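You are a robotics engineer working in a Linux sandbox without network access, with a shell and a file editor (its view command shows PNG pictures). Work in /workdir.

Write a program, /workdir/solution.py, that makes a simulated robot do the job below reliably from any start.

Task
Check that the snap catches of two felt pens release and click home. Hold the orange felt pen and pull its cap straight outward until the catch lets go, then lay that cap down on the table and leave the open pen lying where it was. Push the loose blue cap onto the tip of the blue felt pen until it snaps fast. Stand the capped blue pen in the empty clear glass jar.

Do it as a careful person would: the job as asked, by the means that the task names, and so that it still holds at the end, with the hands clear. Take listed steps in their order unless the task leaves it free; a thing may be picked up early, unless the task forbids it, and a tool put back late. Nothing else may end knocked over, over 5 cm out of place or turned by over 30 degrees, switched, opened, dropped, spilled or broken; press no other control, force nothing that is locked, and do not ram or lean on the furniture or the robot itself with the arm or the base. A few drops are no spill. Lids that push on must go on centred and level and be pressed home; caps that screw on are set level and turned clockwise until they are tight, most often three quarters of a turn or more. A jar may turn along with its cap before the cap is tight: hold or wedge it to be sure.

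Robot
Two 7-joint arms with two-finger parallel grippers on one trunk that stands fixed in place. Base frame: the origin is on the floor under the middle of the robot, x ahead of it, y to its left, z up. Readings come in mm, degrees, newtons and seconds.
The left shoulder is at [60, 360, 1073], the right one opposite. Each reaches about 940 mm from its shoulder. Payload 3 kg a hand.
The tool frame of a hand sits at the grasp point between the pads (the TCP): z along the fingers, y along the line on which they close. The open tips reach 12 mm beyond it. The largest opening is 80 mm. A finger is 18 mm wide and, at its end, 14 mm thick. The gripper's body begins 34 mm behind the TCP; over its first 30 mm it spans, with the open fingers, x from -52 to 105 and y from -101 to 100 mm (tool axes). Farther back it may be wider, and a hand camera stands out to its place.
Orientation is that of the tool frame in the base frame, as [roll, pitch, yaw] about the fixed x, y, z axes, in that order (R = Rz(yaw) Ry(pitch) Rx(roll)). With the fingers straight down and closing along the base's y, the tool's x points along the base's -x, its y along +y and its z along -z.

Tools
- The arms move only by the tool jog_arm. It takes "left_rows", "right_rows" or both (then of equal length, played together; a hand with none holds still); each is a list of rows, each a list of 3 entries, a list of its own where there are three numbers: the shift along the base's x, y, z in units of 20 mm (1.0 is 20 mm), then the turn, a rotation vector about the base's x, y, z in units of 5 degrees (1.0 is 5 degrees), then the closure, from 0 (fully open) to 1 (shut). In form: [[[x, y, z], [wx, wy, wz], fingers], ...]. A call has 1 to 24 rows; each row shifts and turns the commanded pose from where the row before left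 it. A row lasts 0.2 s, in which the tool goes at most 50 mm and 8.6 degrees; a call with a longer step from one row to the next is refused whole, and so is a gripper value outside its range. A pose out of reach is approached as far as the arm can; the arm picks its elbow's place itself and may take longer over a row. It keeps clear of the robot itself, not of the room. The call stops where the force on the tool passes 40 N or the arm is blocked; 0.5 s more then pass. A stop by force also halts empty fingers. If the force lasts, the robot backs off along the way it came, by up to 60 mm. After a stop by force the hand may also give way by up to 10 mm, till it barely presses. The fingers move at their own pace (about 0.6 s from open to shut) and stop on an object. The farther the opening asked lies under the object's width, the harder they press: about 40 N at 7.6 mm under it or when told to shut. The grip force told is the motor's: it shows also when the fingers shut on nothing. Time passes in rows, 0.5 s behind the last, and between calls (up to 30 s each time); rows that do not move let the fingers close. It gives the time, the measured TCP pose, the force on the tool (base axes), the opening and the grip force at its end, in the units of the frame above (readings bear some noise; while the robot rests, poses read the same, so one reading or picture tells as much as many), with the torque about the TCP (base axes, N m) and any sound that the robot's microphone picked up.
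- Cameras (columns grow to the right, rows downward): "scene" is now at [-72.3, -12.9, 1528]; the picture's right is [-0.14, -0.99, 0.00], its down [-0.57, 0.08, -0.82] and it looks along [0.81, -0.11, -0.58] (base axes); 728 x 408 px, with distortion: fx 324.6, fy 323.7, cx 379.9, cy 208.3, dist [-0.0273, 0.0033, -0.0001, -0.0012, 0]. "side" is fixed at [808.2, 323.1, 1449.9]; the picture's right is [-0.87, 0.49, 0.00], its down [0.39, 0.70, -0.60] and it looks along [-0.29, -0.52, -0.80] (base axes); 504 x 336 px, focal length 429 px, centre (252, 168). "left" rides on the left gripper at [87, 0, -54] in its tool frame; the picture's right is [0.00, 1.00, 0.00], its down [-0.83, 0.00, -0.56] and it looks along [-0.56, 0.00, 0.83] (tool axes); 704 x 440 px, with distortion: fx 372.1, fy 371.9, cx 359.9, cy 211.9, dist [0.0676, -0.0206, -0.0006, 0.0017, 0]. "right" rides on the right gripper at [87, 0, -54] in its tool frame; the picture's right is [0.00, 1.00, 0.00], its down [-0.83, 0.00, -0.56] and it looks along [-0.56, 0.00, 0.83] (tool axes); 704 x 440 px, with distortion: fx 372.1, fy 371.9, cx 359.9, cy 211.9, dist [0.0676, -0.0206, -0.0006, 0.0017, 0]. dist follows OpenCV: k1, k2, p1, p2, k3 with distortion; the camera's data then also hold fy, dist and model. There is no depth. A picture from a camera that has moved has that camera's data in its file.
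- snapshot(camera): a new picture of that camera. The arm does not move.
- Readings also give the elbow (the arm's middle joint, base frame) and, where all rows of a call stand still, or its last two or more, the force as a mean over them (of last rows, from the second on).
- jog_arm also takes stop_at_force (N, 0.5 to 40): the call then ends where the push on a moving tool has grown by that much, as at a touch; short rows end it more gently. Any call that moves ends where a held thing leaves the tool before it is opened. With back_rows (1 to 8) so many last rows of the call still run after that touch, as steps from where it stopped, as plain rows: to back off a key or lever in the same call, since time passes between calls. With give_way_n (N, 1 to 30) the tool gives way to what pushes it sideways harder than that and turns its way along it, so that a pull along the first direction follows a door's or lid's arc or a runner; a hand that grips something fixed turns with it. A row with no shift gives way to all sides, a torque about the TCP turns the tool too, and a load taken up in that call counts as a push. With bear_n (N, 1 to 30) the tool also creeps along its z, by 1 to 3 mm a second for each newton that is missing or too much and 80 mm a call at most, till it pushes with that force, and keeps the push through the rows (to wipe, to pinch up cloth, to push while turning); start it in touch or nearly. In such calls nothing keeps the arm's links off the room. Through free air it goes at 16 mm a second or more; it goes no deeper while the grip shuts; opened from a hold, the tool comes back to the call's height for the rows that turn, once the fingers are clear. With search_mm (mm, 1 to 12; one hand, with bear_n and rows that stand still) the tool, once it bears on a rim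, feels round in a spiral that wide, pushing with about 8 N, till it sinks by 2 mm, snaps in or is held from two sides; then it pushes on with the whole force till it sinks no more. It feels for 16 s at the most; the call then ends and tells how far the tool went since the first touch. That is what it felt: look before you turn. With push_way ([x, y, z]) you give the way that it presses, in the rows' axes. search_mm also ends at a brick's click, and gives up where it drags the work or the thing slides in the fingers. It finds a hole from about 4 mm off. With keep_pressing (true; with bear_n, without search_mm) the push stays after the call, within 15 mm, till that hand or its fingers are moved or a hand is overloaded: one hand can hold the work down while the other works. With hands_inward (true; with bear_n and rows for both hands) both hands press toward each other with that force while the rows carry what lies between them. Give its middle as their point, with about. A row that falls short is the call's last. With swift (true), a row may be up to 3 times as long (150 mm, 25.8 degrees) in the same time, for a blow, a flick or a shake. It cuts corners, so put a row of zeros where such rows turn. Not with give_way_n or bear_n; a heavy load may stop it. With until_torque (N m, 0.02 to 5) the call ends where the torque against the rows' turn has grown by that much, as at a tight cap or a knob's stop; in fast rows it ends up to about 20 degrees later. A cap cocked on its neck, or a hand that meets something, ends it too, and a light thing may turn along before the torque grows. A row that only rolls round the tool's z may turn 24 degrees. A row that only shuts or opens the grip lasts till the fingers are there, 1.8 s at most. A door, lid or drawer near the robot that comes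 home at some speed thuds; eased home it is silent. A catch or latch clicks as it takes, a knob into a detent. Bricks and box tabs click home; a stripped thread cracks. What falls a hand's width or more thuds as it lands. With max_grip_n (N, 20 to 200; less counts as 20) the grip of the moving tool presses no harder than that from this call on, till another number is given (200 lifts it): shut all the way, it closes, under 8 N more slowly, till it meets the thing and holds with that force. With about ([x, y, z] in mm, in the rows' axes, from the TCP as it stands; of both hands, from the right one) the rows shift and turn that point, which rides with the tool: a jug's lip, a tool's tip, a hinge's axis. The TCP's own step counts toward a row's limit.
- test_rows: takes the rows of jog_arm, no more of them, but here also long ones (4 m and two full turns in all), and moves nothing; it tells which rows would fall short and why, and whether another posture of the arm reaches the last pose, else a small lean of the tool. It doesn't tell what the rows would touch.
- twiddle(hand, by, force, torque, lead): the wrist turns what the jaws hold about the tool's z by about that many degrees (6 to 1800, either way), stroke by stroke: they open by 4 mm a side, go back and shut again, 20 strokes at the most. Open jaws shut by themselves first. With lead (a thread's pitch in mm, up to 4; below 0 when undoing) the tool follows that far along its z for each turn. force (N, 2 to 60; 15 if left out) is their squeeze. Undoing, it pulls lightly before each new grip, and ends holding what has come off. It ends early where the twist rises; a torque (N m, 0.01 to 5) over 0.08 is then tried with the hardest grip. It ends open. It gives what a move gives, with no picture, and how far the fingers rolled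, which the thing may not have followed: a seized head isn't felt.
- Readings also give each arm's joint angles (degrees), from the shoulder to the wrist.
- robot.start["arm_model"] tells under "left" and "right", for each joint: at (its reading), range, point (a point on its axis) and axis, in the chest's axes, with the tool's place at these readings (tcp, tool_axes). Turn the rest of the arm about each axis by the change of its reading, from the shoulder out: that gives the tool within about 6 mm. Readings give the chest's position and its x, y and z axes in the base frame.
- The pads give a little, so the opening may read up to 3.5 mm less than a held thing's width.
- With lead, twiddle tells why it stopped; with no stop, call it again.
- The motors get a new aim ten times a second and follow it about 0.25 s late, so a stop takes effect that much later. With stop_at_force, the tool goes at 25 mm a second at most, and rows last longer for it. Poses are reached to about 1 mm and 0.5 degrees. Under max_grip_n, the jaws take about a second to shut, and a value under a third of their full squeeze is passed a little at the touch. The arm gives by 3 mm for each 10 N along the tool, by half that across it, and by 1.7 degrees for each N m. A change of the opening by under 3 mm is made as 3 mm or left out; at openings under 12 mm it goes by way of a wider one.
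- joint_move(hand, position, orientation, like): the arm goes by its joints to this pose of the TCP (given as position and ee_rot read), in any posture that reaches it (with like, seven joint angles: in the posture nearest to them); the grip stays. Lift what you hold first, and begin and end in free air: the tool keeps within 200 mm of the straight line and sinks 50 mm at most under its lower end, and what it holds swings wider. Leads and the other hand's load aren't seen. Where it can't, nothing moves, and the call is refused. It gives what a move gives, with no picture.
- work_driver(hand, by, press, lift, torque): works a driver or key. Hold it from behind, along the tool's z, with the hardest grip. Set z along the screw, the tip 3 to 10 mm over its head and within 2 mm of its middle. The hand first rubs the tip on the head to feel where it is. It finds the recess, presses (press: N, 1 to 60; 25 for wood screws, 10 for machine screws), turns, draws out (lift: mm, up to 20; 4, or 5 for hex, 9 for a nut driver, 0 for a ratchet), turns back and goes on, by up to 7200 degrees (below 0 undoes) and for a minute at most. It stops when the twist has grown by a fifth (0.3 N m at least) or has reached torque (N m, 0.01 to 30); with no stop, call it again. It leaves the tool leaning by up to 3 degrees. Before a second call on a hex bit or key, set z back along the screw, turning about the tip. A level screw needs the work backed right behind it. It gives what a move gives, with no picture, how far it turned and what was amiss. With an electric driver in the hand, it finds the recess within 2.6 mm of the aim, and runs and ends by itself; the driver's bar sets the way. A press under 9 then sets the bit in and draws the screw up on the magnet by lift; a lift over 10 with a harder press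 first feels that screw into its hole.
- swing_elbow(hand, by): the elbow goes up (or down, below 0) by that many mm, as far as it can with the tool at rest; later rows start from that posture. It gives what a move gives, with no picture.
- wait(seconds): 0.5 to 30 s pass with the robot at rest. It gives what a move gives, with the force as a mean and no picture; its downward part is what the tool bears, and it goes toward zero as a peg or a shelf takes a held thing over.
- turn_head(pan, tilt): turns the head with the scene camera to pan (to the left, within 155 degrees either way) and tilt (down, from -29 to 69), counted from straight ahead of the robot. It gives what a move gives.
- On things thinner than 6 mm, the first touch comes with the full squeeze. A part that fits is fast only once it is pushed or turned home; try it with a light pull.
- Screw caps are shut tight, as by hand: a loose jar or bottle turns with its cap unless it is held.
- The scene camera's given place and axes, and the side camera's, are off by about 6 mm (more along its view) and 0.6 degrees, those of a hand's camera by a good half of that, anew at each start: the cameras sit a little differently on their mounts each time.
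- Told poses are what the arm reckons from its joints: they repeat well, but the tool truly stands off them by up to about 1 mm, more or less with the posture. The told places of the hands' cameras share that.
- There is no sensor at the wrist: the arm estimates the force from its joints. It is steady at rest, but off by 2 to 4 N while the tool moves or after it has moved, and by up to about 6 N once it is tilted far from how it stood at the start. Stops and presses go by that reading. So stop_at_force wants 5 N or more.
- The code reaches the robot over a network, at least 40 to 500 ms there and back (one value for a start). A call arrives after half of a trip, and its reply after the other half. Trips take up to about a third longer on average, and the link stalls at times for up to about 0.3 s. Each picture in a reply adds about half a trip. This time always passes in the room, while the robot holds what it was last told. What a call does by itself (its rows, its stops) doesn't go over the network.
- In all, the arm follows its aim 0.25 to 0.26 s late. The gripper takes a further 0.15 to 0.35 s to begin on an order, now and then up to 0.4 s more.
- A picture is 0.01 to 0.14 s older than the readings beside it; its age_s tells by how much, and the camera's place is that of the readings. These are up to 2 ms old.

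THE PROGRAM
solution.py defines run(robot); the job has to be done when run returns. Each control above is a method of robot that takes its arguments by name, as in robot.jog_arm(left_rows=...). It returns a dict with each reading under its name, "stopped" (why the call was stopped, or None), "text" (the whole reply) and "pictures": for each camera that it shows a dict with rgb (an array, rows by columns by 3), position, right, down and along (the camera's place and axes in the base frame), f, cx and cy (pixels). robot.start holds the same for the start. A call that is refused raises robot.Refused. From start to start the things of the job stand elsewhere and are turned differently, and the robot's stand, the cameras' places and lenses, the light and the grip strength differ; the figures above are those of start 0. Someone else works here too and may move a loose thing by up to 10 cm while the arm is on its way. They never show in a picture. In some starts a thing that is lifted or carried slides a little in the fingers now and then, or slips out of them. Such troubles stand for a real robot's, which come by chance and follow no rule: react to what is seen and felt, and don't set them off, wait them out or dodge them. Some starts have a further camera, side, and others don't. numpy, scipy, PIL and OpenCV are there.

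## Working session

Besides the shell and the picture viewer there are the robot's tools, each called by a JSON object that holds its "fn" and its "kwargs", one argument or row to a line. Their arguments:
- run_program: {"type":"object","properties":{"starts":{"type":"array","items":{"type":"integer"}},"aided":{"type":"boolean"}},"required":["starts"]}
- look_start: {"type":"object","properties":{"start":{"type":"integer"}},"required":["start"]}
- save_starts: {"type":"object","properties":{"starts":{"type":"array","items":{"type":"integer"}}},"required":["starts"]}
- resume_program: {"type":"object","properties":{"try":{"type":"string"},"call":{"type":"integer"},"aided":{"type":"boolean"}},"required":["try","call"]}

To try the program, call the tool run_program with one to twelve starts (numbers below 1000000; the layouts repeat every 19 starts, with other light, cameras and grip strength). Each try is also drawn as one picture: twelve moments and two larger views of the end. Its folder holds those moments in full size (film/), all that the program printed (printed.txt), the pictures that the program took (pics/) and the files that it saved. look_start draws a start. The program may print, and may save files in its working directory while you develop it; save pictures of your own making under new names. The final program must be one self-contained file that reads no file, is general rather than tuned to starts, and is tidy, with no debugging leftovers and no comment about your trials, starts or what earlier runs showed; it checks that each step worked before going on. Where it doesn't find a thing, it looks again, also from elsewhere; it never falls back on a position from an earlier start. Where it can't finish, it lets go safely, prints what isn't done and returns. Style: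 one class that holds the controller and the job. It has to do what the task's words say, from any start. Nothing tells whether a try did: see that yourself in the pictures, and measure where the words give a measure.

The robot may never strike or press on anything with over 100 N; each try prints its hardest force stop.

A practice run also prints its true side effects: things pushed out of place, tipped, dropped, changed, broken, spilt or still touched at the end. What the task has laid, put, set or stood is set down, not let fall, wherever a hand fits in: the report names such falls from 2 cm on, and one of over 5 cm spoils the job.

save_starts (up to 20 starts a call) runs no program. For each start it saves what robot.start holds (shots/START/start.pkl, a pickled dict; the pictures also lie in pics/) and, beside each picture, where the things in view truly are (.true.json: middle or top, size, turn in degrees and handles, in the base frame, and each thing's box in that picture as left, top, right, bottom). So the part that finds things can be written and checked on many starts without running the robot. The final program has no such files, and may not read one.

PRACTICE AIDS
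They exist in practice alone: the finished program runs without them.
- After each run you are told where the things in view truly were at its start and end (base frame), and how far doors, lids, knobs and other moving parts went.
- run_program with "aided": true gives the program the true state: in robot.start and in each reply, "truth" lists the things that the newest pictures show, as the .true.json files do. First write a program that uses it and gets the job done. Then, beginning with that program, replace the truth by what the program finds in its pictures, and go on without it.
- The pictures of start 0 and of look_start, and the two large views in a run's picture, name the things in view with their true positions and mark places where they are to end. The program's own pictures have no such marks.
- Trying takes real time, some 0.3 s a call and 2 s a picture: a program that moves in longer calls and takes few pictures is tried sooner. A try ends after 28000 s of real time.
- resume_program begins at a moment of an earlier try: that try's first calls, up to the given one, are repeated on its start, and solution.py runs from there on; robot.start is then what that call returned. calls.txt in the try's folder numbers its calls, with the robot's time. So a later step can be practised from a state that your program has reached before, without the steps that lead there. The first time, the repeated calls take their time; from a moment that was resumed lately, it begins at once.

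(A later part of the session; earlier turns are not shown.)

```bash
cd /workdir && ls && cat build.sh && wc -l src/*.py && cat src/a_head.py src/b_init.py
```

```text
base.py
build.sh
c1.py
clean.py
d1.py
d2.py
d3.py
ds.py
e_load.py
e_there.py
exp.py
f1.py
f2.py
f3.py
lk.py
m.png
m1.png
m2.png
m3.png
mock.py
mont.py
o1.txt
o2.txt
ov.py
pics
runs
shots
show.py
solution.py
src
src_v1
start0
sub.py
t1.py
t2.py
t3.py
t4.py
t5.py
tab.py
v0.py
v1.py
#!/bin/bash
cd /workdir
cat src/a_head.py src/b_init.py src/c_see.py src/d_move.py src/e_hands.py src/f_job.py > clean.py
if [ "$1" = dev ]; then cat clean.py src/z_dev.py > solution.py; else cp clean.py solution.py; fi
python3 -c "import solution" && wc -l solution.py
  184 src/a_head.py
   74 src/b_init.py
  333 src/c_see.py
  191 src/d_move.py
  372 src/e_hands.py
  209 src/f_job.py
   64 src/z_dev.py
 1427 total
"""Uncap the orange felt pen, cap the blue one and stand it in the glass jar.

Lengths are in mm, angles in degrees, forces in N. A pose is a 4 x 4 matrix. The frame of a
pen or cap lies where the cap's mouth meets the barrel, with z toward the tip and the cap's
closed end. The jar's frame lies on the table under its middle. A step that fails raises
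RuntimeError; the job then frees the hands, looks again and goes on from what it finds.
"""
import contextlib
import itertools
from types import SimpleNamespace

import cv2
import numpy as np
from scipy.ndimage import map_coordinates, minimum_filter
from scipy.spatial.transform import Rotation

UP = np.array([0.0, 0.0, 1.0])
FINGERS_DOWN = np.diag([-1.0, 1.0, -1.0])
HANDS = ("left", "right")
OTHER = {"left": "right", "right": "left"}
SIDE = {"left": 1.0, "right": -1.0}

# The arm: the wrist's offsets from the TCP and its greatest usable distance from the shoulder.
WRIST_BACK, WRIST_OFFSET, WRIST_REACH = 207.0, 88.0, 705.0
# The pose of a hand's camera in the tool frame.
MOUNT = np.array([[0.0, -0.8271, -0.5621, 86.6],
                  [1.0, 0.0, 0.0, 0.0],
                  [0.0, -0.5621, 0.8271, -53.0],
                  [0.0, 0.0, 0.0, 1.0]])

# The hand as boxes (low corner, high corner) in the tool frame; a finger's y counts from its pad.
CAMERA_BOX = ((72, -17, -86), (106, 17, -48))
BODY_BOXES = (((-19, -102, -64), (19, 102, -34)), ((-27, -102, -100), (27, 102, -64)),
              ((-53, -17, -80), (-19, 17, -41)), ((19, -6, -100), (72, 6, -70)),
              ((-62, -62, -250), (62, 62, -102)))
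FINGER_BOXES = (((-10.5, 8, -34), (10.5, 27, -6)), ((-8.5, 0, -6), (8.5, 14.5, 12)))
# Light-to-dark edges of a finger: from, to, the way to the dark side, number of samples.
FINGER_EDGES = (((8.8, 9.35, -4.5), (8.8, 9.35, 6), (0, -1, 0), 6),
                ((7, 8.55, -6), (-8, 8.55, -6), (0, -1, 0), 6),
                ((8.8, 14.25, -4.5), (8.8, 14.25, 6), (0, 1, 0), 3),
                ((8.8, 11.5, 9.05), (8.8, 12.8, 9.05), (0, 0, 1), 2),
                ((8.8, 7, -6.1), (8.8, 1, -6.1), (0, 0, 1), 4))
READY_OPENING = 38.0

# Stretches of each shape along its axis: from, to, radius at both ends, whether it is coloured.
BARREL = ((-95.5, -88, 5.7, 7, False), (-88, -74, 7, 7, False), (-74, -62.5, 7, 7, True),
          (-62.5, 0, 7, 7, False))
TIP = ((0, 9, 5.9, 5.9, True), (9, 21.5, 5.9, 2.6, True), (21.5, 32, 2.6, 1, True))
CAP = ((0, 39, 7.9, 7.9, True),)
SHAPES = {"open": BARREL + TIP, "capped": BARREL + CAP, "cap": CAP}
# Places on the axis at which a shape's colours are compared with their surroundings.
PROBES = {"open": (-88, -80, -68, -56, -42, -26, -7, 5, 12),
          "capped": (-88, -80, -68, -56, -42, -26, -7, 7, 19, 31),
          "cap": (6, 15, 24, 33)}
PEN_END, TIP_END, CAP_LENGTH = -95.5, 32.0, 39.0
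JAR_OUTER, JAR_INNER, JAR_HEIGHT, JAR_FLOOR = 36.0, 32.0, 85.0, 4.0

# Ways to hold a thing: places on its axis, the best of them, leans and the best lean.
# Lean 0 takes it from the side, lean 90 end-on from the cap's closed end.
HOLDS = {"barrel": (range(-82, -11, 7), -44, range(-30, 31, 10), 0),
         "side": ((15, 19, 23, 27), 21, range(-20, 31, 10), 0),
         "side, mouth in view": ((19, 23, 27), 23, range(-20, 31, 10), 10),
         "end": ((28,), 28, range(40, 91, 10), 90)}
HOPELESS = 30.0
# Ways round things: back along the fingers, up over the higher end, out to the hand's own side.
DETOURS = ((0, None, 0), (0, 0, 0), (60, None, 0), (0, 60, 0), (60, 60, 0), (0, 0, 120), (60, 60, 120),
           (0, 140, 0), (120, 140, 0), (120, 140, 200))
TOUCH, PRESS_LIMIT = 7.0, 33.0
SETBACKS = 16

# Where the hands look from: ahead of the middle of the work, to their side, up, and tipped back.
VANTAGES = ((-110, 130, 260, 0), (-70, -60, 280, 0), (0, 200, 300, 0), (-150, 280, 300, 20),
            (-120, -170, 300, 15), (-40, 330, 340, 10), (-260, 100, 300, 20))
TONES = {"blue": 0, "orange": 1, "white": 2}
TABLE_HEIGHTS = (600.0, 880.0)
HOLLOW = 0.87  # a cap's mouth is darker than this share of its rim's brightness
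GRID = 4  # pixels between the rays of a picture's coarse grid


def unit(vectors):
    return vectors / np.maximum(np.linalg.norm(vectors, axis=-1, keepdims=True), 1e-9)


def across(vectors, axes):
    """The part of each vector that is square to its unit axis."""
    return vectors - np.sum(vectors * axes, axis=-1, keepdims=True) * axes


def turn(axis, degrees):
    """Rotation matrices about one axis, shaped like the angles."""
    vectors = np.multiply.outer(np.asarray(degrees, float), np.asarray(axis, float))
    matrices = Rotation.from_rotvec(vectors.reshape(-1, 3), degrees=True).as_matrix()
    return matrices.reshape(vectors.shape + (3,))


def swing(start, end):
    """The smallest rotation that takes one unit vector to another."""
    normal = np.cross(start, end)
    return turn(unit(normal), np.degrees(np.arctan2(np.linalg.norm(normal), start @ end)))


def pose_of(rotation=np.eye(3), position=(0.0, 0.0, 0.0)):
    poses = np.zeros(np.broadcast_shapes(np.shape(rotation)[:-2], np.shape(position)[:-1]) + (4, 4))
    poses[..., :3, :3], poses[..., :3, 3], poses[..., 3, 3] = rotation, position, 1.0
    return poses


def shifted(poses, shift):
    return pose_of(poses[..., :3, :3], poses[..., :3, 3] + shift)


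def along(distance):
    """The pose that lies so far along z."""
    return pose_of(position=np.multiply.outer(distance, UP))


def carry(poses, points):
    """Points of a frame, as seen from the frame that the poses are given in."""
    return np.atleast_2d(points) @ np.swapaxes(poses[..., :3, :3], -1, -2) + poses[..., None, :3, 3]


def lying(position, heading):
    """The pose of a thing whose axis lies level, with x down."""
    return pose_of(turn(UP, heading) @ turn((0, 1, 0), 90), position)


def reversed_cap(pose):
    """The pose of a lying cap with its ends swapped."""
    return pose @ along(CAP_LENGTH) @ pose_of(turn((1, 0, 0), 180))


def combinations(*values):
    return np.array(list(itertools.product(*values)), float).T


def outward(limit, step):
    """Evenly spaced values around zero, the smallest first."""
    return sorted(range(-limit, limit + 1, step), key=abs)


def leg(start, end):
    """The shift and the rotation vector that lead from one pose to another."""
    rotation = Rotation.from_matrix(end[:3, :3] @ start[:3, :3].T)
    return np.concatenate([end[:3, 3] - start[:3, 3], rotation.as_rotvec(degrees=True)])


def follow(pose, legs):
    """Closely spaced poses along legs."""
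    poses = [pose]
    for shift, twist in np.reshape(legs, (-1, 2, 3)):
        count = int(max(np.linalg.norm(shift) / 12, np.linalg.norm(twist) / 5)) + 1
        shares = np.linspace(0, 1, count + 1)[1:]
        poses.extend(pose_of(turn(twist, shares) @ poses[-1][:3, :3],
                             poses[-1][:3, 3] + np.outer(shares, shift)))
    return np.array(poses)


def sphere_gap(poses, boxes, spheres):
    """The least gap between boxes that ride on each pose and fixed spheres."""
    local, gaps = carry(np.linalg.inv(poses), spheres[:, :3]), np.inf
    for low, high in boxes:
        outside = np.maximum(np.maximum(low - local, local - high), 0)
        distances = np.linalg.norm(outside, axis=-1) - spheres[:, 3]
        gaps = np.minimum(gaps, distances.min(axis=-1, initial=np.inf))
    return gaps


def box_gap(poses, boxes, fixed):
    """A lower bound of the gap between boxes that ride on each pose and fixed boxes."""
    own = np.swapaxes(poses[..., :3, :3], -1, -2)
    crossed = unit(np.cross(np.eye(3)[:, None], own[..., None, :, :])).reshape(own.shape[:-2] + (9, 3))
    axes = np.swapaxes(np.concatenate([np.broadcast_to(np.eye(3), own.shape), own, crossed], -2), -1, -2)
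    centres = carry(poses, boxes.mean(axis=1)) @ axes
    extents = (boxes[:, 1] - boxes[:, 0]) / 2 @ np.abs(own @ axes)
    gaps = np.inf
    for low, high in fixed:
        apart = np.abs(centres - ((high + low) / 2 @ axes)[..., None, :]) - extents
        apart -= ((high - low) / 2 @ np.abs(axes))[..., None, :]
        gaps = np.minimum(gaps, apart.max(axis=-1).min(axis=-1))
    return gaps


class PenJob:
    """Controller for the two arms and the job that they do."""

    def __init__(self, robot):
        self.robot = robot
        self.pose, self.reading, self.sounds = {}, None, ""
        self.note(robot.start)
        chest = pose_of(np.transpose(robot.start["chest axes"]), robot.start["chest position"])
        self.shoulder = {hand: carry(chest, robot.start["arm_model"][hand]["point"][1])[0]
                         for hand in HANDS}
        self.closure = {hand: max(0.0, 1 - self.opening(hand) / 80) for hand in HANDS}
        self.mount = dict.fromkeys(HANDS, MOUNT)
        self.load = dict.fromkeys(HANDS)
        self.random = np.random.default_rng(0)
        self.table = min(self.pose[hand][2, 3] for hand in HANDS) - 150
        self.middle = self.home = None
        self.views, self.far_end = [], HOLLOW
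        self.things = {
            name: SimpleNamespace(name=name, colour=colour, shape=shape, pose=None, hold=None,
                                  found=False, placed=False)
            for name, colour, shape in (("jar", "white", "jar"),
                                        ("orange pen", "orange", "capped"), ("blue pen", "blue", "open"),
                                        ("orange cap", "orange", "cap"), ("blue cap", "blue", "cap"))}

    # ------------------------------------------------------------------ what is known

    def note(self, reading):
        self.reading = reading
        self.sounds += str(reading.get("heard") or "")
        for hand in HANDS:
            rotation = Rotation.from_euler("xyz", reading[f"{hand}_ee_rot"], degrees=True)
            self.pose[hand] = pose_of(rotation.as_matrix(), reading[f"{hand}_position"])

    def opening(self, hand):
        return self.reading[f"{hand}_opening"]

    def holder(self, thing):
        return next((hand for hand in HANDS if self.load[hand] is thing), None)

    def held_pose(self, hand):
        return self.pose[hand] @ np.linalg.inv(self.load[hand].hold)

    def unite(self, pen, cap, keeper):
        """Takes note that a cap is on its pen; the hand on one of the two, the keeper, has both."""
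        hand = self.holder(keeper) or self.holder(pen) or self.holder(cap)
        if hand:
            pen.hold = self.load[hand].hold
        pen.shape, self.load = "capped", {each: pen if each == hand else None for each in HANDS}

    def resting(self):
        """The things that are neither in a hand nor part of a capped pen."""
        return [thing for thing in self.things.values() if not self.holder(thing)
                and (thing.shape != "cap" or self.things[f"{thing.colour} pen"].shape == "open")]

    @staticmethod
    def boxes(opening):
        """The hand's boxes: the camera first, the two fingertips last."""
        fingers = [np.sort((np.array(box) + (0, opening / 2, 0)) * (1, side, 1), axis=0)
                   for box in FINGER_BOXES for side in (1, -1)]
        return np.array([CAMERA_BOX, *BODY_BOXES, *fingers], float)

    def spheres(self, thing, pose):
        """A thing as spheres: x, y, z and radius."""
        if thing.shape == "jar":
            ring = turn(UP, np.arange(0, 360, 10))[..., 0] * (JAR_OUTER - 2)
            points = np.vstack([ring + height * UP for height in (8, 33, 58, JAR_HEIGHT - 2)])
            return np.column_stack([carry(pose, points), np.full(len(points), 2.5)])
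        stretches = SHAPES[thing.shape]
        places = np.arange(stretches[0][0] + 5, stretches[-1][1] - 2, 6.0)
        return np.column_stack([carry(pose, np.outer(places, UP)), self.radius(thing.shape, places)[0]])

    def cargo(self, hand):
        """The spheres of what a hand holds, in its tool frame."""
        thing = self.load[hand]
        return self.spheres(thing, np.linalg.inv(thing.hold)) if thing else np.empty((0, 4))
```

```bash
cd /workdir && cat src/c_see.py src/d_move.py
```

```text
    # ------------------------------------------------------------------ pictures

    def view_of(self, hand, picture):
        """A hand camera's picture, with its corrected pose, its tones and what the hands hide."""
        axes = np.column_stack([picture["right"], picture["down"], picture["along"]])
        told = pose_of(Rotation.from_matrix(axes).as_matrix(), picture["position"])
        self.pose[hand] = told @ np.linalg.inv(MOUNT)
        rgb = cv2.GaussianBlur(np.asarray(picture["rgb"], np.float32), (0, 0), 0.8)
        red, _, blue = np.moveaxis(rgb, -1, 0)
        view = SimpleNamespace(
            pose=self.pose[hand] @ self.mount[hand], size=np.array(rgb.shape[1::-1]),
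            focus=np.array([picture["f"], picture.get("fy", picture["f"])]),
            centre=np.array([picture["cx"], picture["cy"]]),
            dist=np.asarray(picture.get("dist", np.zeros(5)), float),
            tones=np.stack([blue - 1.3 * red, red - blue, rgb.min(axis=2)]), level=blue + red + 25.0)
        view.eye = view.pose[:3, 3]
        pixels = np.stack(np.meshgrid(*(np.arange(0, n, GRID) for n in view.size)), axis=-1)
        flat = ((pixels - view.centre) / view.focus).reshape(-1, 1, 2)
        flat = cv2.undistortPoints(flat, np.eye(3), view.dist).reshape(pixels.shape)
        view.rays = unit(np.dstack([flat, np.ones(flat.shape[:2])])) @ view.pose[:3, :3].T
        view.free = np.full(flat.shape[:2], np.inf)
        for each in HANDS:
            to_tool = np.linalg.inv(self.pose[each])
            eye, rays = carry(to_tool, view.eye)[0], view.rays @ to_tool[:3, :3].T + 1e-9
            for low, high in self.boxes(self.opening(each))[int(each == hand):]:
                first, second = (low - eye) / rays, (high - eye) / rays
                enter = np.minimum(first, second).max(axis=-1)
                hit = (enter > 0) & (enter < np.maximum(first, second).min(axis=-1))
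                view.free[hit] = np.minimum(view.free[hit], enter[hit])
            for sphere in self.cargo(each):  # a load hides only what lies well behind it
                depth = rays @ (sphere[:3] - eye)
                hit = (depth > 0) & (np.sum((sphere[:3] - eye) ** 2) - depth ** 2 < sphere[3] ** 2)
                view.free[hit] = np.minimum(view.free[hit], depth[hit] + 45)
        view.free = minimum_filter(view.free, 3)
        return view

    def look(self, hand):
        return self.view_of(hand, self.robot.snapshot(camera=hand)["pictures"][hand])

    @staticmethod
    def project(view, points):
        local = (points - view.pose[:3, 3]) @ view.pose[:3, :3]
        depth = np.maximum(local[..., 2], 0.01)
        x, y = np.clip(local[..., 0] / depth, -3, 3), np.clip(local[..., 1] / depth, -3, 3)
        k1, k2, p1, p2, k3 = view.dist
        square = np.minimum(x * x + y * y, 2.5)
        gain = 1 + square * (k1 + square * (k2 + square * k3))
        return view.centre + view.focus * np.stack(
            [x * gain + 2 * p1 * x * y + p2 * (square + 2 * x * x),
             y * gain + p1 * (square + 2 * y * y) + 2 * p2 * x * y], axis=-1)

    def locate(self, view, points):
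        """The rows and columns of points, and whether they are in plain sight."""
        pixels = np.rint(self.project(view, points)).astype(int)
        inside = np.all((pixels >= 2) & (pixels < view.size - 2), axis=-1)
        columns, rows = np.moveaxis(np.clip(pixels, 0, view.size - 1), -1, 0)
        distance = np.linalg.norm(points - view.eye, axis=-1)
        return rows, columns, inside & (distance < view.free[rows // GRID, columns // GRID] + 2)

    @staticmethod
    def on_plane(view, height, mask=True):
        """Where the chosen rays of a picture's grid meet a level plane."""
        rays = view.rays[mask & (view.rays[..., 2] < -0.35)]
        return view.eye + rays * (height - view.eye[2]) / rays[:, 2:]

    # ------------------------------------------------------------------ fitting models to pictures

    @staticmethod
    def radius(shape, places):
        """A shape's radius at places along its axis, and whether it is coloured there."""
        table = np.array(SHAPES[shape], float)
        index = np.minimum(np.searchsorted(table[:, 1], places), len(table) - 1)
        start, end, first, last, coloured = table[index].T
        return first + (last - first) * (places - start) / (end - start), coloured > 0

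    def outline(self, thing, eye):
        """Edge samples of a thing in its own frame: points, tangents, outward ways and tones."""
        marks = []

        def ring(place, radius, angles, outward, tone):
            radial = turn(UP, np.degrees(np.arctan2(eye[1], eye[0])) + np.array(angles))[..., 0]
            marks.extend((place * UP + radius * way, np.cross(UP, way), outward(way), tone)
                         for way in radial)

        if thing.shape == "jar":
            ring(JAR_HEIGHT, JAR_OUTER, range(0, 360, 12), lambda way: way, TONES["white"])
            ring(JAR_HEIGHT, JAR_INNER, range(0, 360, 12), lambda way: -way, TONES["white"])
            return [np.array(column) for column in zip(*marks)]
        stretches = SHAPES[thing.shape]
        tones = [TONES[thing.colour if stretch[4] else "white"] for stretch in stretches]
        distance = np.hypot(eye[0], eye[1])
        for (start, end, first, last, _), tone in zip(stretches, tones):
            count = max(2, int((end - start) / 6))
            for share in (np.arange(count) + 0.5) / count:
                radius = first + share * (last - first)
                graze = np.degrees(np.arccos(min(radius / distance, 0.7)))
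                ring(start + share * (end - start), radius, (-graze, graze), lambda way: way, tone)
        near = np.linspace(-40, 40, 7)
        for before, after in zip(stretches, stretches[1:]):
            if before[4] != after[4]:
                ring(after[0], after[2] if eye[2] > after[0] else before[3], near,
                     lambda way: UP if before[4] else -UP, TONES[thing.colour])
        for place, radius, sign, tone in ((stretches[0][0], stretches[0][2], -1, tones[0]),
                                          (stretches[-1][1], stretches[-1][3], 1, tones[-1])):
            if radius > 2:
                facing = sign * (eye[2] - place) > 0
                ring(place, radius, 1.5 * near + 180 * facing, lambda way: way + sign * UP, tone)
        return [np.array(column) for column in zip(*marks)]

    def edges(self, view, pose, marks, reach):
        """Searches across each sample for its edge: pixels, normals, offsets and weights."""
        points, tangents, outwards, tones = marks
        pixels = self.project(view, carry(pose, points))
        normals = unit(self.project(view, carry(pose, points + 0.01 * tangents)) - pixels)
        normals = normals[:, ::-1] * (1, -1)
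        ways = self.project(view, carry(pose, points + 0.1 * outwards)) - pixels
        normals *= np.where(np.sum(normals * ways, axis=1) < 0, -1, 1)[:, None]
        steps = np.arange(-reach - 1.5, reach + 1.6, 0.5)
        line = pixels[:, None] + steps[:, None] * normals[:, None]
        layers = np.broadcast_to(tones[:, None], line.shape[:2])
        profile = map_coordinates(view.tones, [layers, line[..., 1], line[..., 0]], order=1,
                                  mode="nearest")
        drop, steps = profile[:, :-4] - profile[:, 4:], steps[2:-2]
        best = np.argmax((drop * (1 - 0.4 * (steps / reach) ** 2))[:, 1:-1], axis=1) + 1
        before, peak, after = (drop[np.arange(len(best)), best + k] for k in (-1, 0, 1))
        fraction = np.clip(0.5 * (before - after) / np.minimum(before - 2 * peak + after, -1e-6), -1, 1)
        return pixels, normals, steps[best] + 0.5 * fraction, np.clip((peak - 4) / 14, 0, 1)

    def fit(self, views, marks_from, pose, spread, reach=4.0, pivot=0.0):
        """Moves a pose till its model's edges lie on those in the pictures.

        spread: how far it may go along its x, y and z, and turn about its x and y through the
        pivot on its axis. Returns the pose and the share of visible samples that met an edge.
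        """
        def moved(change):
            rotation = Rotation.from_rotvec([change[3], change[4], 0], degrees=True).as_matrix()
            return pose @ along(pivot) @ pose_of(rotation, change[:3]) @ along(-pivot)

        change, prior = np.zeros(5), np.diag(4.0 / np.square(spread))
        for share in (1.0, 0.7, 0.4, 0.2, 0.0):
            now, parts = moved(change), []
            for view in views:
                marks, seen = marks_from(view, now)
                scale = view.focus[0] / np.linalg.norm(now[:3, 3] - view.eye)
                width = 2.5 + share * reach * scale
                pixels, normals, offsets, weights = self.edges(view, now, marks, width)
                slopes = np.column_stack([
                    np.sum((self.project(view, carry(moved(change + step), marks[0])) - pixels)
                           * normals, axis=1) / 0.05 for step in 0.05 * np.eye(5)])
                parts.append(np.column_stack([slopes, offsets, weights,
                                              np.full(len(seen), 0.3 * width)])[seen])
            rows = np.vstack(parts)
            if len(rows) < 8:
                return pose, 0.0
            slopes, (offsets, weights, tolerance), step = rows[:, :5], rows[:, 5:].T, np.zeros(5)
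            for _ in range(6):
                trust = weights / (1 + ((offsets - slopes @ step) / tolerance) ** 2)
                step = np.linalg.solve(slopes.T @ (slopes * trust[:, None]) + prior,
                                       slopes.T @ (trust * offsets) - prior @ change)
            change += step
        met = (np.abs(offsets - slopes @ step) < 1.6) & (weights > 0.3)
        return moved(change), met.sum() / max(len(met), 18)

    def refine(self, views, thing, pose, spread, reach=4.0, pivot=0.0):
        def marks_from(view, now):
            marks = self.outline(thing, carry(np.linalg.inv(now), view.eye)[0])
            return marks, self.locate(view, carry(now, marks[0]))[2]

        return self.fit(views, marks_from, pose, spread, reach, pivot)

    def calibrate(self, hand, view):
        """Finds where the camera sits on the hand from the edges of the fingers in its picture."""
        half = np.array([0, self.opening(hand) / 2, 0])
        samples = [((point + half) * mirror, np.subtract(end, start) * mirror, dark * mirror,
                    TONES["white"])
                   for mirror in np.array([(1, 1, 1), (1, -1, 1)])
                   for start, end, dark, count in FINGER_EDGES
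                   for point in np.linspace(start, end, count)]
        marks = [np.array(column) for column in zip(*samples)]
        tool = view.pose @ np.linalg.inv(MOUNT)
        normals = self.edges(view, tool, marks, 1.0)[1]
        steps = np.arange(-12, 12.1, 0.7)
        shifts = combinations(steps, steps, steps[::2]).T @ view.pose[:3, :3].T
        pixels = self.project(view, carry(tool, marks[0]) + shifts[:, None])
        shade = np.log(view.tones[TONES["white"]] + 15)
        light, dark = (map_coordinates(shade, (pixels + side * normals).T[::-1], order=0,
                                       mode="nearest") for side in (-2.5, 2.5))
        tool = shifted(tool, shifts[np.argmax(np.tanh((light - dark) / 0.4).mean(axis=0))])
        tool, support = self.fit([view], lambda *_: (marks, np.ones(len(samples), bool)), tool,
                                 (5, 5, 5, 0.01, 0.01), reach=0.5)
        if support > 0.6:
            self.mount[hand] = np.linalg.inv(tool) @ view.pose
        return support > 0.6

    def likeness(self, view, thing, poses):
        """How well a thing at each pose explains the picture (0 to 1), and the share in sight."""
        if thing.shape == "jar":
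            ring = turn(UP, np.arange(0, 360, 12))[..., 0]
            middle = (JAR_OUTER + JAR_INNER) / 2
            found = [self.locate(view, carry(poses, JAR_HEIGHT * UP + radius * ring))
                     for radius in (middle, middle - 6, middle + 6)]
            rim, inner, outer = (view.tones[TONES["white"], rows, columns]
                                 for rows, columns, _ in found)
            scores = np.clip((rim - np.maximum(inner, outer)) / 25, 0, 1)
            seen = found[0][2] & found[2][2]
            return (scores * seen).sum(axis=-1) / np.maximum(seen.sum(axis=-1), 1), seen.mean(axis=-1)
        places = np.array(PROBES[thing.shape], float)
        radii, coloured = self.radius(thing.shape, places)
        colour = TONES[thing.colour]
        tones, radii = np.where(coloured, colour, TONES["white"]), radii[:, None]
        axes, points = poses[..., None, :3, 2], carry(poses, np.outer(places, UP))
        sight = unit(view.eye - points)
        sideways = unit(np.cross(axes, sight)) * (radii + 4.5)
        toward = across(sight, axes)  # a cap may be seen end-on, where only its middle is safe to probe
        rows, columns, seen = self.locate(view, points + radii * (toward if thing.shape == "cap"
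                                                                  else unit(toward)))
        inside, paint = view.tones[tones, rows, columns], view.tones[colour, rows, columns]
        purity = np.clip((paint / view.level[rows, columns] - 0.08) / 0.15, 0, 1)
        flanks = [view.tones[(tones, *self.locate(view, points + sign * sideways)[:2])]
                  for sign in (1, -1)]
        scores = np.clip((inside - np.maximum(*flanks)) / 25, 0, 1)
        scores *= np.where(coloured, purity, 1 - purity)
        scores = (scores * seen).sum(axis=-1) / np.maximum(seen.sum(axis=-1), 1)
        stretches = SHAPES[thing.shape]
        for index, end in ((0, stretches[0][0]), (-1, stretches[-1][1])):
            way = unit(across(axes[..., 0, :] * np.sign(end - places[index]), sight[..., index, :]))
            beyond = carry(poses, end * UP)[..., 0, :] + way * (radii[index] + 4.5)
            end_rows, end_columns, end_seen = self.locate(view, beyond)
            drop = inside[..., index] - view.tones[tones[index], end_rows, end_columns]
            scores *= np.where(end_seen & seen[..., index], np.clip(0.6 + drop / 60, 0.6, 1), 1)
        painted = np.where(seen & coloured, 0.5 + 0.5 * purity, 1).min(axis=-1)
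        return scores * painted, seen.mean(axis=-1)

    # ------------------------------------------------------------------ finding things

    def guesses(self, view, thing, table):
        """Poses on a table of that height at which the picture might show the thing."""
        if thing.shape == "jar":
            return pose_of(position=self.on_plane(view, table + JAR_HEIGHT) - JAR_HEIGHT * UP)
        paint = view.tones[TONES[thing.colour], ::GRID, ::GRID]
        seeds = ((paint > 0.18 * view.level[::GRID, ::GRID])
                 & (paint > minimum_filter(paint, 9) + 30))
        if thing.shape != "cap":
            white = view.tones[TONES["white"], ::GRID, ::GRID]
            seeds &= -minimum_filter(-white, 7) > white + 25
            points = self.on_plane(view, table + 14, seeds) - 7 * UP
< truncated lines 247-253 >
...0):
        """Refines the pose of a thing that rests on the table; slack is the play in height."""
        if abs(pose[2, 2]) > 0.5:
            return self.refine(views, thing, pose, (8, 8, slack, 0.01, 0.01), reach)
        middle = CAP_LENGTH / 2 if thing.shape == "cap" else -30.0
        return self.refine(views, thing, pose, (slack, 8, 8, 10, 0.01), reach, middle)

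    def rating(self, views, thing, pose, floor=0.4):
        """How well the pictures bear out a pose (0 to 1), allowing for each camera's own error."""
        total = weight = 0.0
        for view in views:
            if self.likeness(view, thing, pose)[1] > 0.3:
                play = 0.012 * np.linalg.norm(pose[:3, 3] - view.eye)
                own, support = self.refine([view], thing, pose, (play, play, play, 1, 1), play)
                score, seen = self.likeness(view, thing, own)
                total, weight = total + score * support * seen ** 2, weight + seen ** 2
        return total / max(weight, floor)

    def detect(self, views, thing, tables, slack):
        """The best supported pose of a thing in the pictures, with its score."""
        found = []
        for view, table in itertools.product(views, tables):
            poses = self.guesses(view, thing, table) if view.eye[2] > table + 130 else []
            if not len(poses):
                continue
            scores, seen = self.likeness(view, thing, poses)
            scores = scores * np.minimum(1, seen / 0.8) ** 2 - self.doubts(thing, poses)
            for _ in range(6):
                if scores.max() > 0.3:
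                    pose = poses[np.argmax(scores)]
                    shown = sum(np.prod(self.likeness(other, thing, pose)) for other in views)
                    found.append((scores.max() + 0.3 * shown, view, pose))
                    scores[(np.linalg.norm(poses[:, :3, 3] - pose[:3, 3], axis=1) < 20)
                           & (np.abs(poses[:, :3, 2] @ pose[:3, 2]) > 0.5)] = 0
        best = 0.0, None
        for _, view, pose in sorted(found, key=lambda entry: -entry[0])[:8]:
            pose, _ = self.settle([view], thing, pose, slack)
            score = self.rating(views, thing, pose) - self.doubts(thing, pose[None])[0]
            if score > best[0]:
                best = score, pose
        return best

    def doubts(self, thing, poses):
        """What speaks against each pose: lying far from the work or, for a cap, on a pen."""
        doubts = np.zeros(len(poses))
        if self.middle is not None:
            distances = np.linalg.norm(poses[:, :2, 3] - self.middle[:2], axis=1)
            doubts += (np.maximum(distances - 150, 0) / 600) ** 2
        pen = self.things.get(f"{thing.colour} pen")
        if thing.shape == "cap" and pen.found and not self.holder(pen):
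            centres = carry(poses, CAP_LENGTH / 2 * UP)
            doubts += np.linalg.norm(centres - self.spheres(pen, pen.pose)[:, :3], axis=-1).min(axis=1) < 12
        return doubts

    def stands_in_jar(self, views, pen):
        """Whether the pictures show a pen's cap above the jar's rim, upright or leaning."""
        disc = combinations(outward(24, 3), outward(24, 3), [0]).T
        disc = disc[np.linalg.norm(disc, axis=1) < JAR_INNER - 6]
        feet = disc[np.all(disc % 12 == 0, axis=1)][:, None] + JAR_FLOOR * UP
        axes = unit(disc + JAR_HEIGHT * UP - feet)
        normals = np.cross(UP, axes + 1e-6)
        tilts = unit(normals) * np.arccos(np.minimum(axes[..., 2:], 1))
        rotations = Rotation.from_rotvec(tilts.reshape(-1, 3)).as_matrix()
        poses = self.things["jar"].pose @ pose_of(rotations, (feet - PEN_END * axes).reshape(-1, 3))
        cap = self.things[f"{pen.colour} cap"]
        scores = sum(np.prod(self.likeness(view, cap, poses), axis=0) for view in views)
        for pose in poses[np.argsort(-scores)[:60:10]]:
            pose, _ = self.refine(views, cap, pose, (4, 4, 4, 6, 6))
            if self.rating(views, cap, pose) > 0.5:
                pen.pose = pose
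                return True
        return False

    def check_mouth(self, view, cap):
        """Makes sure that the end of a lying cap that is taken for its mouth is the darker one."""
        ring = turn(UP, np.arange(0, 360, 30))[..., 0]
        inside, rim = (np.median(view.level[self.locate(view, carry(cap.pose, radius * ring))[:2]]) - 25
                       for radius in (3.0, 6.9))
        if inside > rim * self.far_end:
            cap.pose, self.far_end = reversed_cap(cap.pose), inside / max(rim, 1.0)
            raise RuntimeError(f"the {cap.name} lies the other way round")
    # ------------------------------------------------------------------ judging poses

    def wrist(self, hand, poses):
        """The wrist's distance from the shoulder, its bend, and its roll from the range's middle."""
        x, z = poses[..., :3, 0], poses[..., :3, 2]
        arm = poses[..., :3, 3] - WRIST_BACK * z - self.shoulder[hand]
        arm = arm - WRIST_OFFSET * unit(across(arm, z))
        forearm = unit(unit(arm) - 0.25 * UP)
        zero = -across(forearm, z)
        roll = np.arctan2(np.sum(np.cross(zero, x) * z, axis=-1), np.sum(zero * x, axis=-1))
        return (np.linalg.norm(arm, axis=-1),
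                np.degrees(np.arccos(np.clip(np.sum(forearm * z, axis=-1), -1, 1))),
                (225 - SIDE[hand] * np.degrees(roll)) % 360 - 180)

    def strain(self, hand, poses):
        """How awkward each pose is for the arm; infinite where it is out of reach."""
        distance, bend, roll = self.wrist(hand, poses)
        lean = np.degrees(np.arccos(np.clip(-poses[..., 2, 2], -1, 1)))
        crossing = -SIDE[hand] * (poses[..., 1, 3] - WRIST_BACK * poses[..., 1, 2])
        excess = ((distance - 640) / 45, (330 - distance) / 50, (np.abs(roll) - 90) / 35,
                  (40 - bend) / 15, lean / 45, (lean - 55) / 12, (crossing + 40) / 100)
        cost = sum(np.maximum(each, 0) ** 2 for each in excess)
        return np.where((distance < WRIST_REACH) & (np.abs(roll) < 155), cost, np.inf)

    def apart(self, hand, relative, opening):
        """The gap between the hands and their loads, for this hand's poses in the other's frame."""
        other = OTHER[hand]
        own, theirs = self.boxes(opening), self.boxes(self.opening(other))
        parts = slice(-4 if self.load[hand] and self.load[other] else None)  # loads may be joined
        return np.minimum.reduce([box_gap(relative, own, theirs),
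                                  sphere_gap(relative, own[parts], self.cargo(other)),
                                  sphere_gap(np.linalg.inv(relative), theirs[parts], self.cargo(hand))])

    def room(self, hand, poses, opening, extra=np.empty((0, 4))):
        """The gap that a hand and its load leave to the table's things and the hand to the table."""
        boxes, cargo = self.boxes(opening), self.cargo(hand)
        obstacles = np.vstack([extra] + [self.spheres(thing, thing.pose)
                                         for thing in self.resting() if thing.found])
        tilt = poses[..., None, 2, :3]
        lowest = np.minimum(tilt * boxes[:, 0], tilt * boxes[:, 1]).sum(axis=-1)
        lowest[..., -4:] += 12  # the fingers are meant to come down to the table
        gaps = np.minimum(lowest.min(axis=-1) + poses[..., 2, 3] - self.table,
                          sphere_gap(poses, boxes, obstacles))
        for sphere in cargo[::2]:
            distances = np.linalg.norm(carry(poses, sphere[:3]) - obstacles[:, :3], axis=-1)
            gaps = np.minimum(gaps, (distances - obstacles[:, 3]).min(axis=-1, initial=np.inf) - sphere[3])
        return gaps

    def clearance(self, hand, poses, opening):
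        other, cargo = self.pose[OTHER[hand]], self.cargo(OTHER[hand])
        cargo[:, :3] = carry(other, cargo[:, :3])
        return np.minimum(self.room(hand, poses, opening, cargo),
                          self.apart(hand, np.linalg.inv(other) @ poses, opening))

    @staticmethod
    def tightness(gaps):
        """The cost of passing something so closely."""
        return np.where(gaps > 6, (np.maximum(22 - gaps, 0) / 8) ** 2, np.inf)

    def path_costs(self, hand, paths, gauge):
        """The cost of short paths of poses by the arm's strain and by the gaps that a gauge finds."""
        costs = self.strain(hand, paths).max(axis=-1)
        usable = np.isfinite(costs)
        costs[usable] += self.tightness(gauge(hand, paths[usable], READY_OPENING).min(axis=-1))
        return costs

    # ------------------------------------------------------------------ moving

    def row(self, hand, step):
        return [(step[:3] / 20).tolist(), (step[3:] / 5).tolist(), self.closure[hand]]

    def command(self, control, **arguments):
        try:
            return control(**arguments)
        except self.robot.Refused as refusal:
            raise RuntimeError(f"a call was refused: {refusal}") from refusal

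    def drive(self, hand, legs, pace=40.0, **options):
        """Moves a hand along legs, pace mm to a row. Returns whether an expected touch ended it."""
        rows = []
        for step in legs:
            count = int(max(np.linalg.norm(step[:3]) / pace, np.linalg.norm(step[3:]) / 8)) + 1
            rows += [self.row(hand, np.zeros(6))] * bool(rows) + [self.row(hand, step / count)] * count
        for first in range(0, len(rows), 24):
            self.note(self.command(self.robot.jog_arm, **{f"{hand}_rows": rows[first:first + 24]},
                                   **options))
            self.check_loads()
            if self.reading["stopped"]:
                if "stop_at_force" not in options:
                    raise RuntimeError(f"the {hand} arm stopped: {self.reading['stopped']}")
                return True
        return False

    def check_loads(self):
        for hand, thing in self.load.items():
            if thing and not 9 < self.opening(hand) < 20:
                thing.pose, thing.found, self.load[hand] = self.held_pose(hand), False, None
                raise RuntimeError(f"the {thing.name} slipped out of the {hand} hand")

    def move(self, hand, pose, **options):
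        return self.drive(hand, [leg(self.pose[hand], pose)], **options)

    def shift(self, hand, shift, **options):
        return self.drive(hand, [np.concatenate([shift, np.zeros(3)])], **options)

    def set_fingers(self, hand, opening):
        closure = 1 - opening / 80
        if closure != self.closure[hand]:
            self.closure[hand] = closure
            self.drive(hand, [np.zeros(6)])

    def reachable(self, hand, legs):
        reply = self.command(self.robot.test_rows, **{f"{hand}_rows": [self.row(hand, step)
                                                                       for step in legs]})
        return "every row is in reach" in reply["text"]

    def is_clear(self, hand, legs):
        """Whether a way keeps off everything and leaves the wrist within its range of roll."""
        poses = follow(self.pose[hand], legs)
        if np.abs(np.diff(self.wrist(hand, poses)[2])).max() > 150:
            return False
        gaps = self.clearance(hand, poses, self.opening(hand))
        if self.load[hand]:
            heights = carry(poses, self.cargo(hand)[:, :3])[..., 2].min(axis=-1) - self.table
            gaps = np.minimum(gaps, heights - 10)
        ends = [gaps[end] - 2 + 0.2 * np.linalg.norm(poses[:, :3, 3] - poses[end, :3, 3], axis=1)
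                for end in (0, -1)]
        return np.all(gaps >= np.minimum(np.minimum(*ends), 20))

    def ways(self, hand, goal):
        """Lists of legs to a pose: the straight one, then ever wider ones, turning either way round."""
        start = self.pose[hand]
        for back, rise, out in DETOURS:
            ends = [start @ along(-back), goal @ along(-back)]
            top = max(end[2, 3] for end in ends) + (rise or 0)
            high = [shifted(end, (0, SIDE[hand] * out, 0 if rise is None else top - end[2, 3]))
                    for end in ends]
            stops = [start, ends[0], *high, ends[1], goal]
            legs = np.array([leg(*pair) for pair in zip(stops, stops[1:])])
            needed = (np.abs(legs).max(axis=1) > 0.5) | (np.arange(5) == 2)
            yield list(legs[needed])
            angle = np.linalg.norm(legs[2, 3:])
            if angle > 50:
                legs[2, 3:] *= 1 - 360 / angle
                yield list(legs[needed])

    def route(self, hand, path):
        """Legs to a path's first pose, from where the arm can follow the rest of it; else None."""
        rest = [leg(*pair) for pair in zip(path, path[1:])]
        clear = (legs for legs in self.ways(hand, path[0]) if self.is_clear(hand, legs))
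        return next((legs for legs in itertools.islice(clear, 3) if self.reachable(hand, legs + rest)), None)

    def travel(self, hand, paths, costs, purpose):
        """Takes a hand to the start of the cheapest path that it can follow; returns its index."""
        costs = costs.copy()
        for _ in range(10):
            best = int(np.argmin(costs))
            if not np.isfinite(costs[best]):
                break
            legs = self.route(hand, paths[best])
            if legs is not None:
                self.drive(hand, legs)
                return best
            costs += 3 * (np.abs(paths[:, 0, :3, :3] - paths[best, 0, :3, :3]).max(axis=(1, 2)) < 0.3)
            costs[best] = np.inf
        raise RuntimeError(f"the {hand} hand found no way {purpose}")

    def go_near(self, hand, position, tip=0.0):
        """Takes a hand, fingers down or tipped back, to a free place at or near a position."""
        back, out, up, yaw = combinations((0, 60, 120, 200, -60, -120), (0, 70), (0, 60, 130), (0, -30, 30))
        poses = pose_of(turn(UP, yaw) @ turn((0, 1, 0), tip) @ FINGERS_DOWN,
                        position + np.column_stack([-back, SIDE[hand] * out, up]))
        costs = self.path_costs(hand, poses[:, None], self.clearance)
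        costs += (np.abs(back) + out + up + np.abs(yaw)) / 25
        self.travel(hand, poses[:, None], costs, "to a free place")
        self.raise_elbow(hand)

    def raise_elbow(self, hand):
        """Brings an elbow that has wandered sideways back up."""
        arm = unit(carry(self.pose[hand], -WRIST_BACK * UP)[0] - self.shoulder[hand])
        elbow = across(self.reading[f"{hand}_elbow"] - self.shoulder[hand], arm)
        if unit(elbow) @ unit(across(UP, arm)) < 0.8:
            self.note(self.command(self.robot.swing_elbow, hand=hand, by=250))
            self.check_loads()

    def make_way(self, hand, spot):
        """Moves a hand aside unless it is well clear of a spot where the other one is to work."""
        if SIDE[hand] * (self.pose[hand][1, 3] - spot[1]) < 250 or self.pose[hand][2, 2] > -0.7:
            self.go_near(hand, np.array([self.middle[0] - 20, spot[1] + SIDE[hand] * 290,
                                         self.table + (90 if self.load[hand] else 180)]))
```

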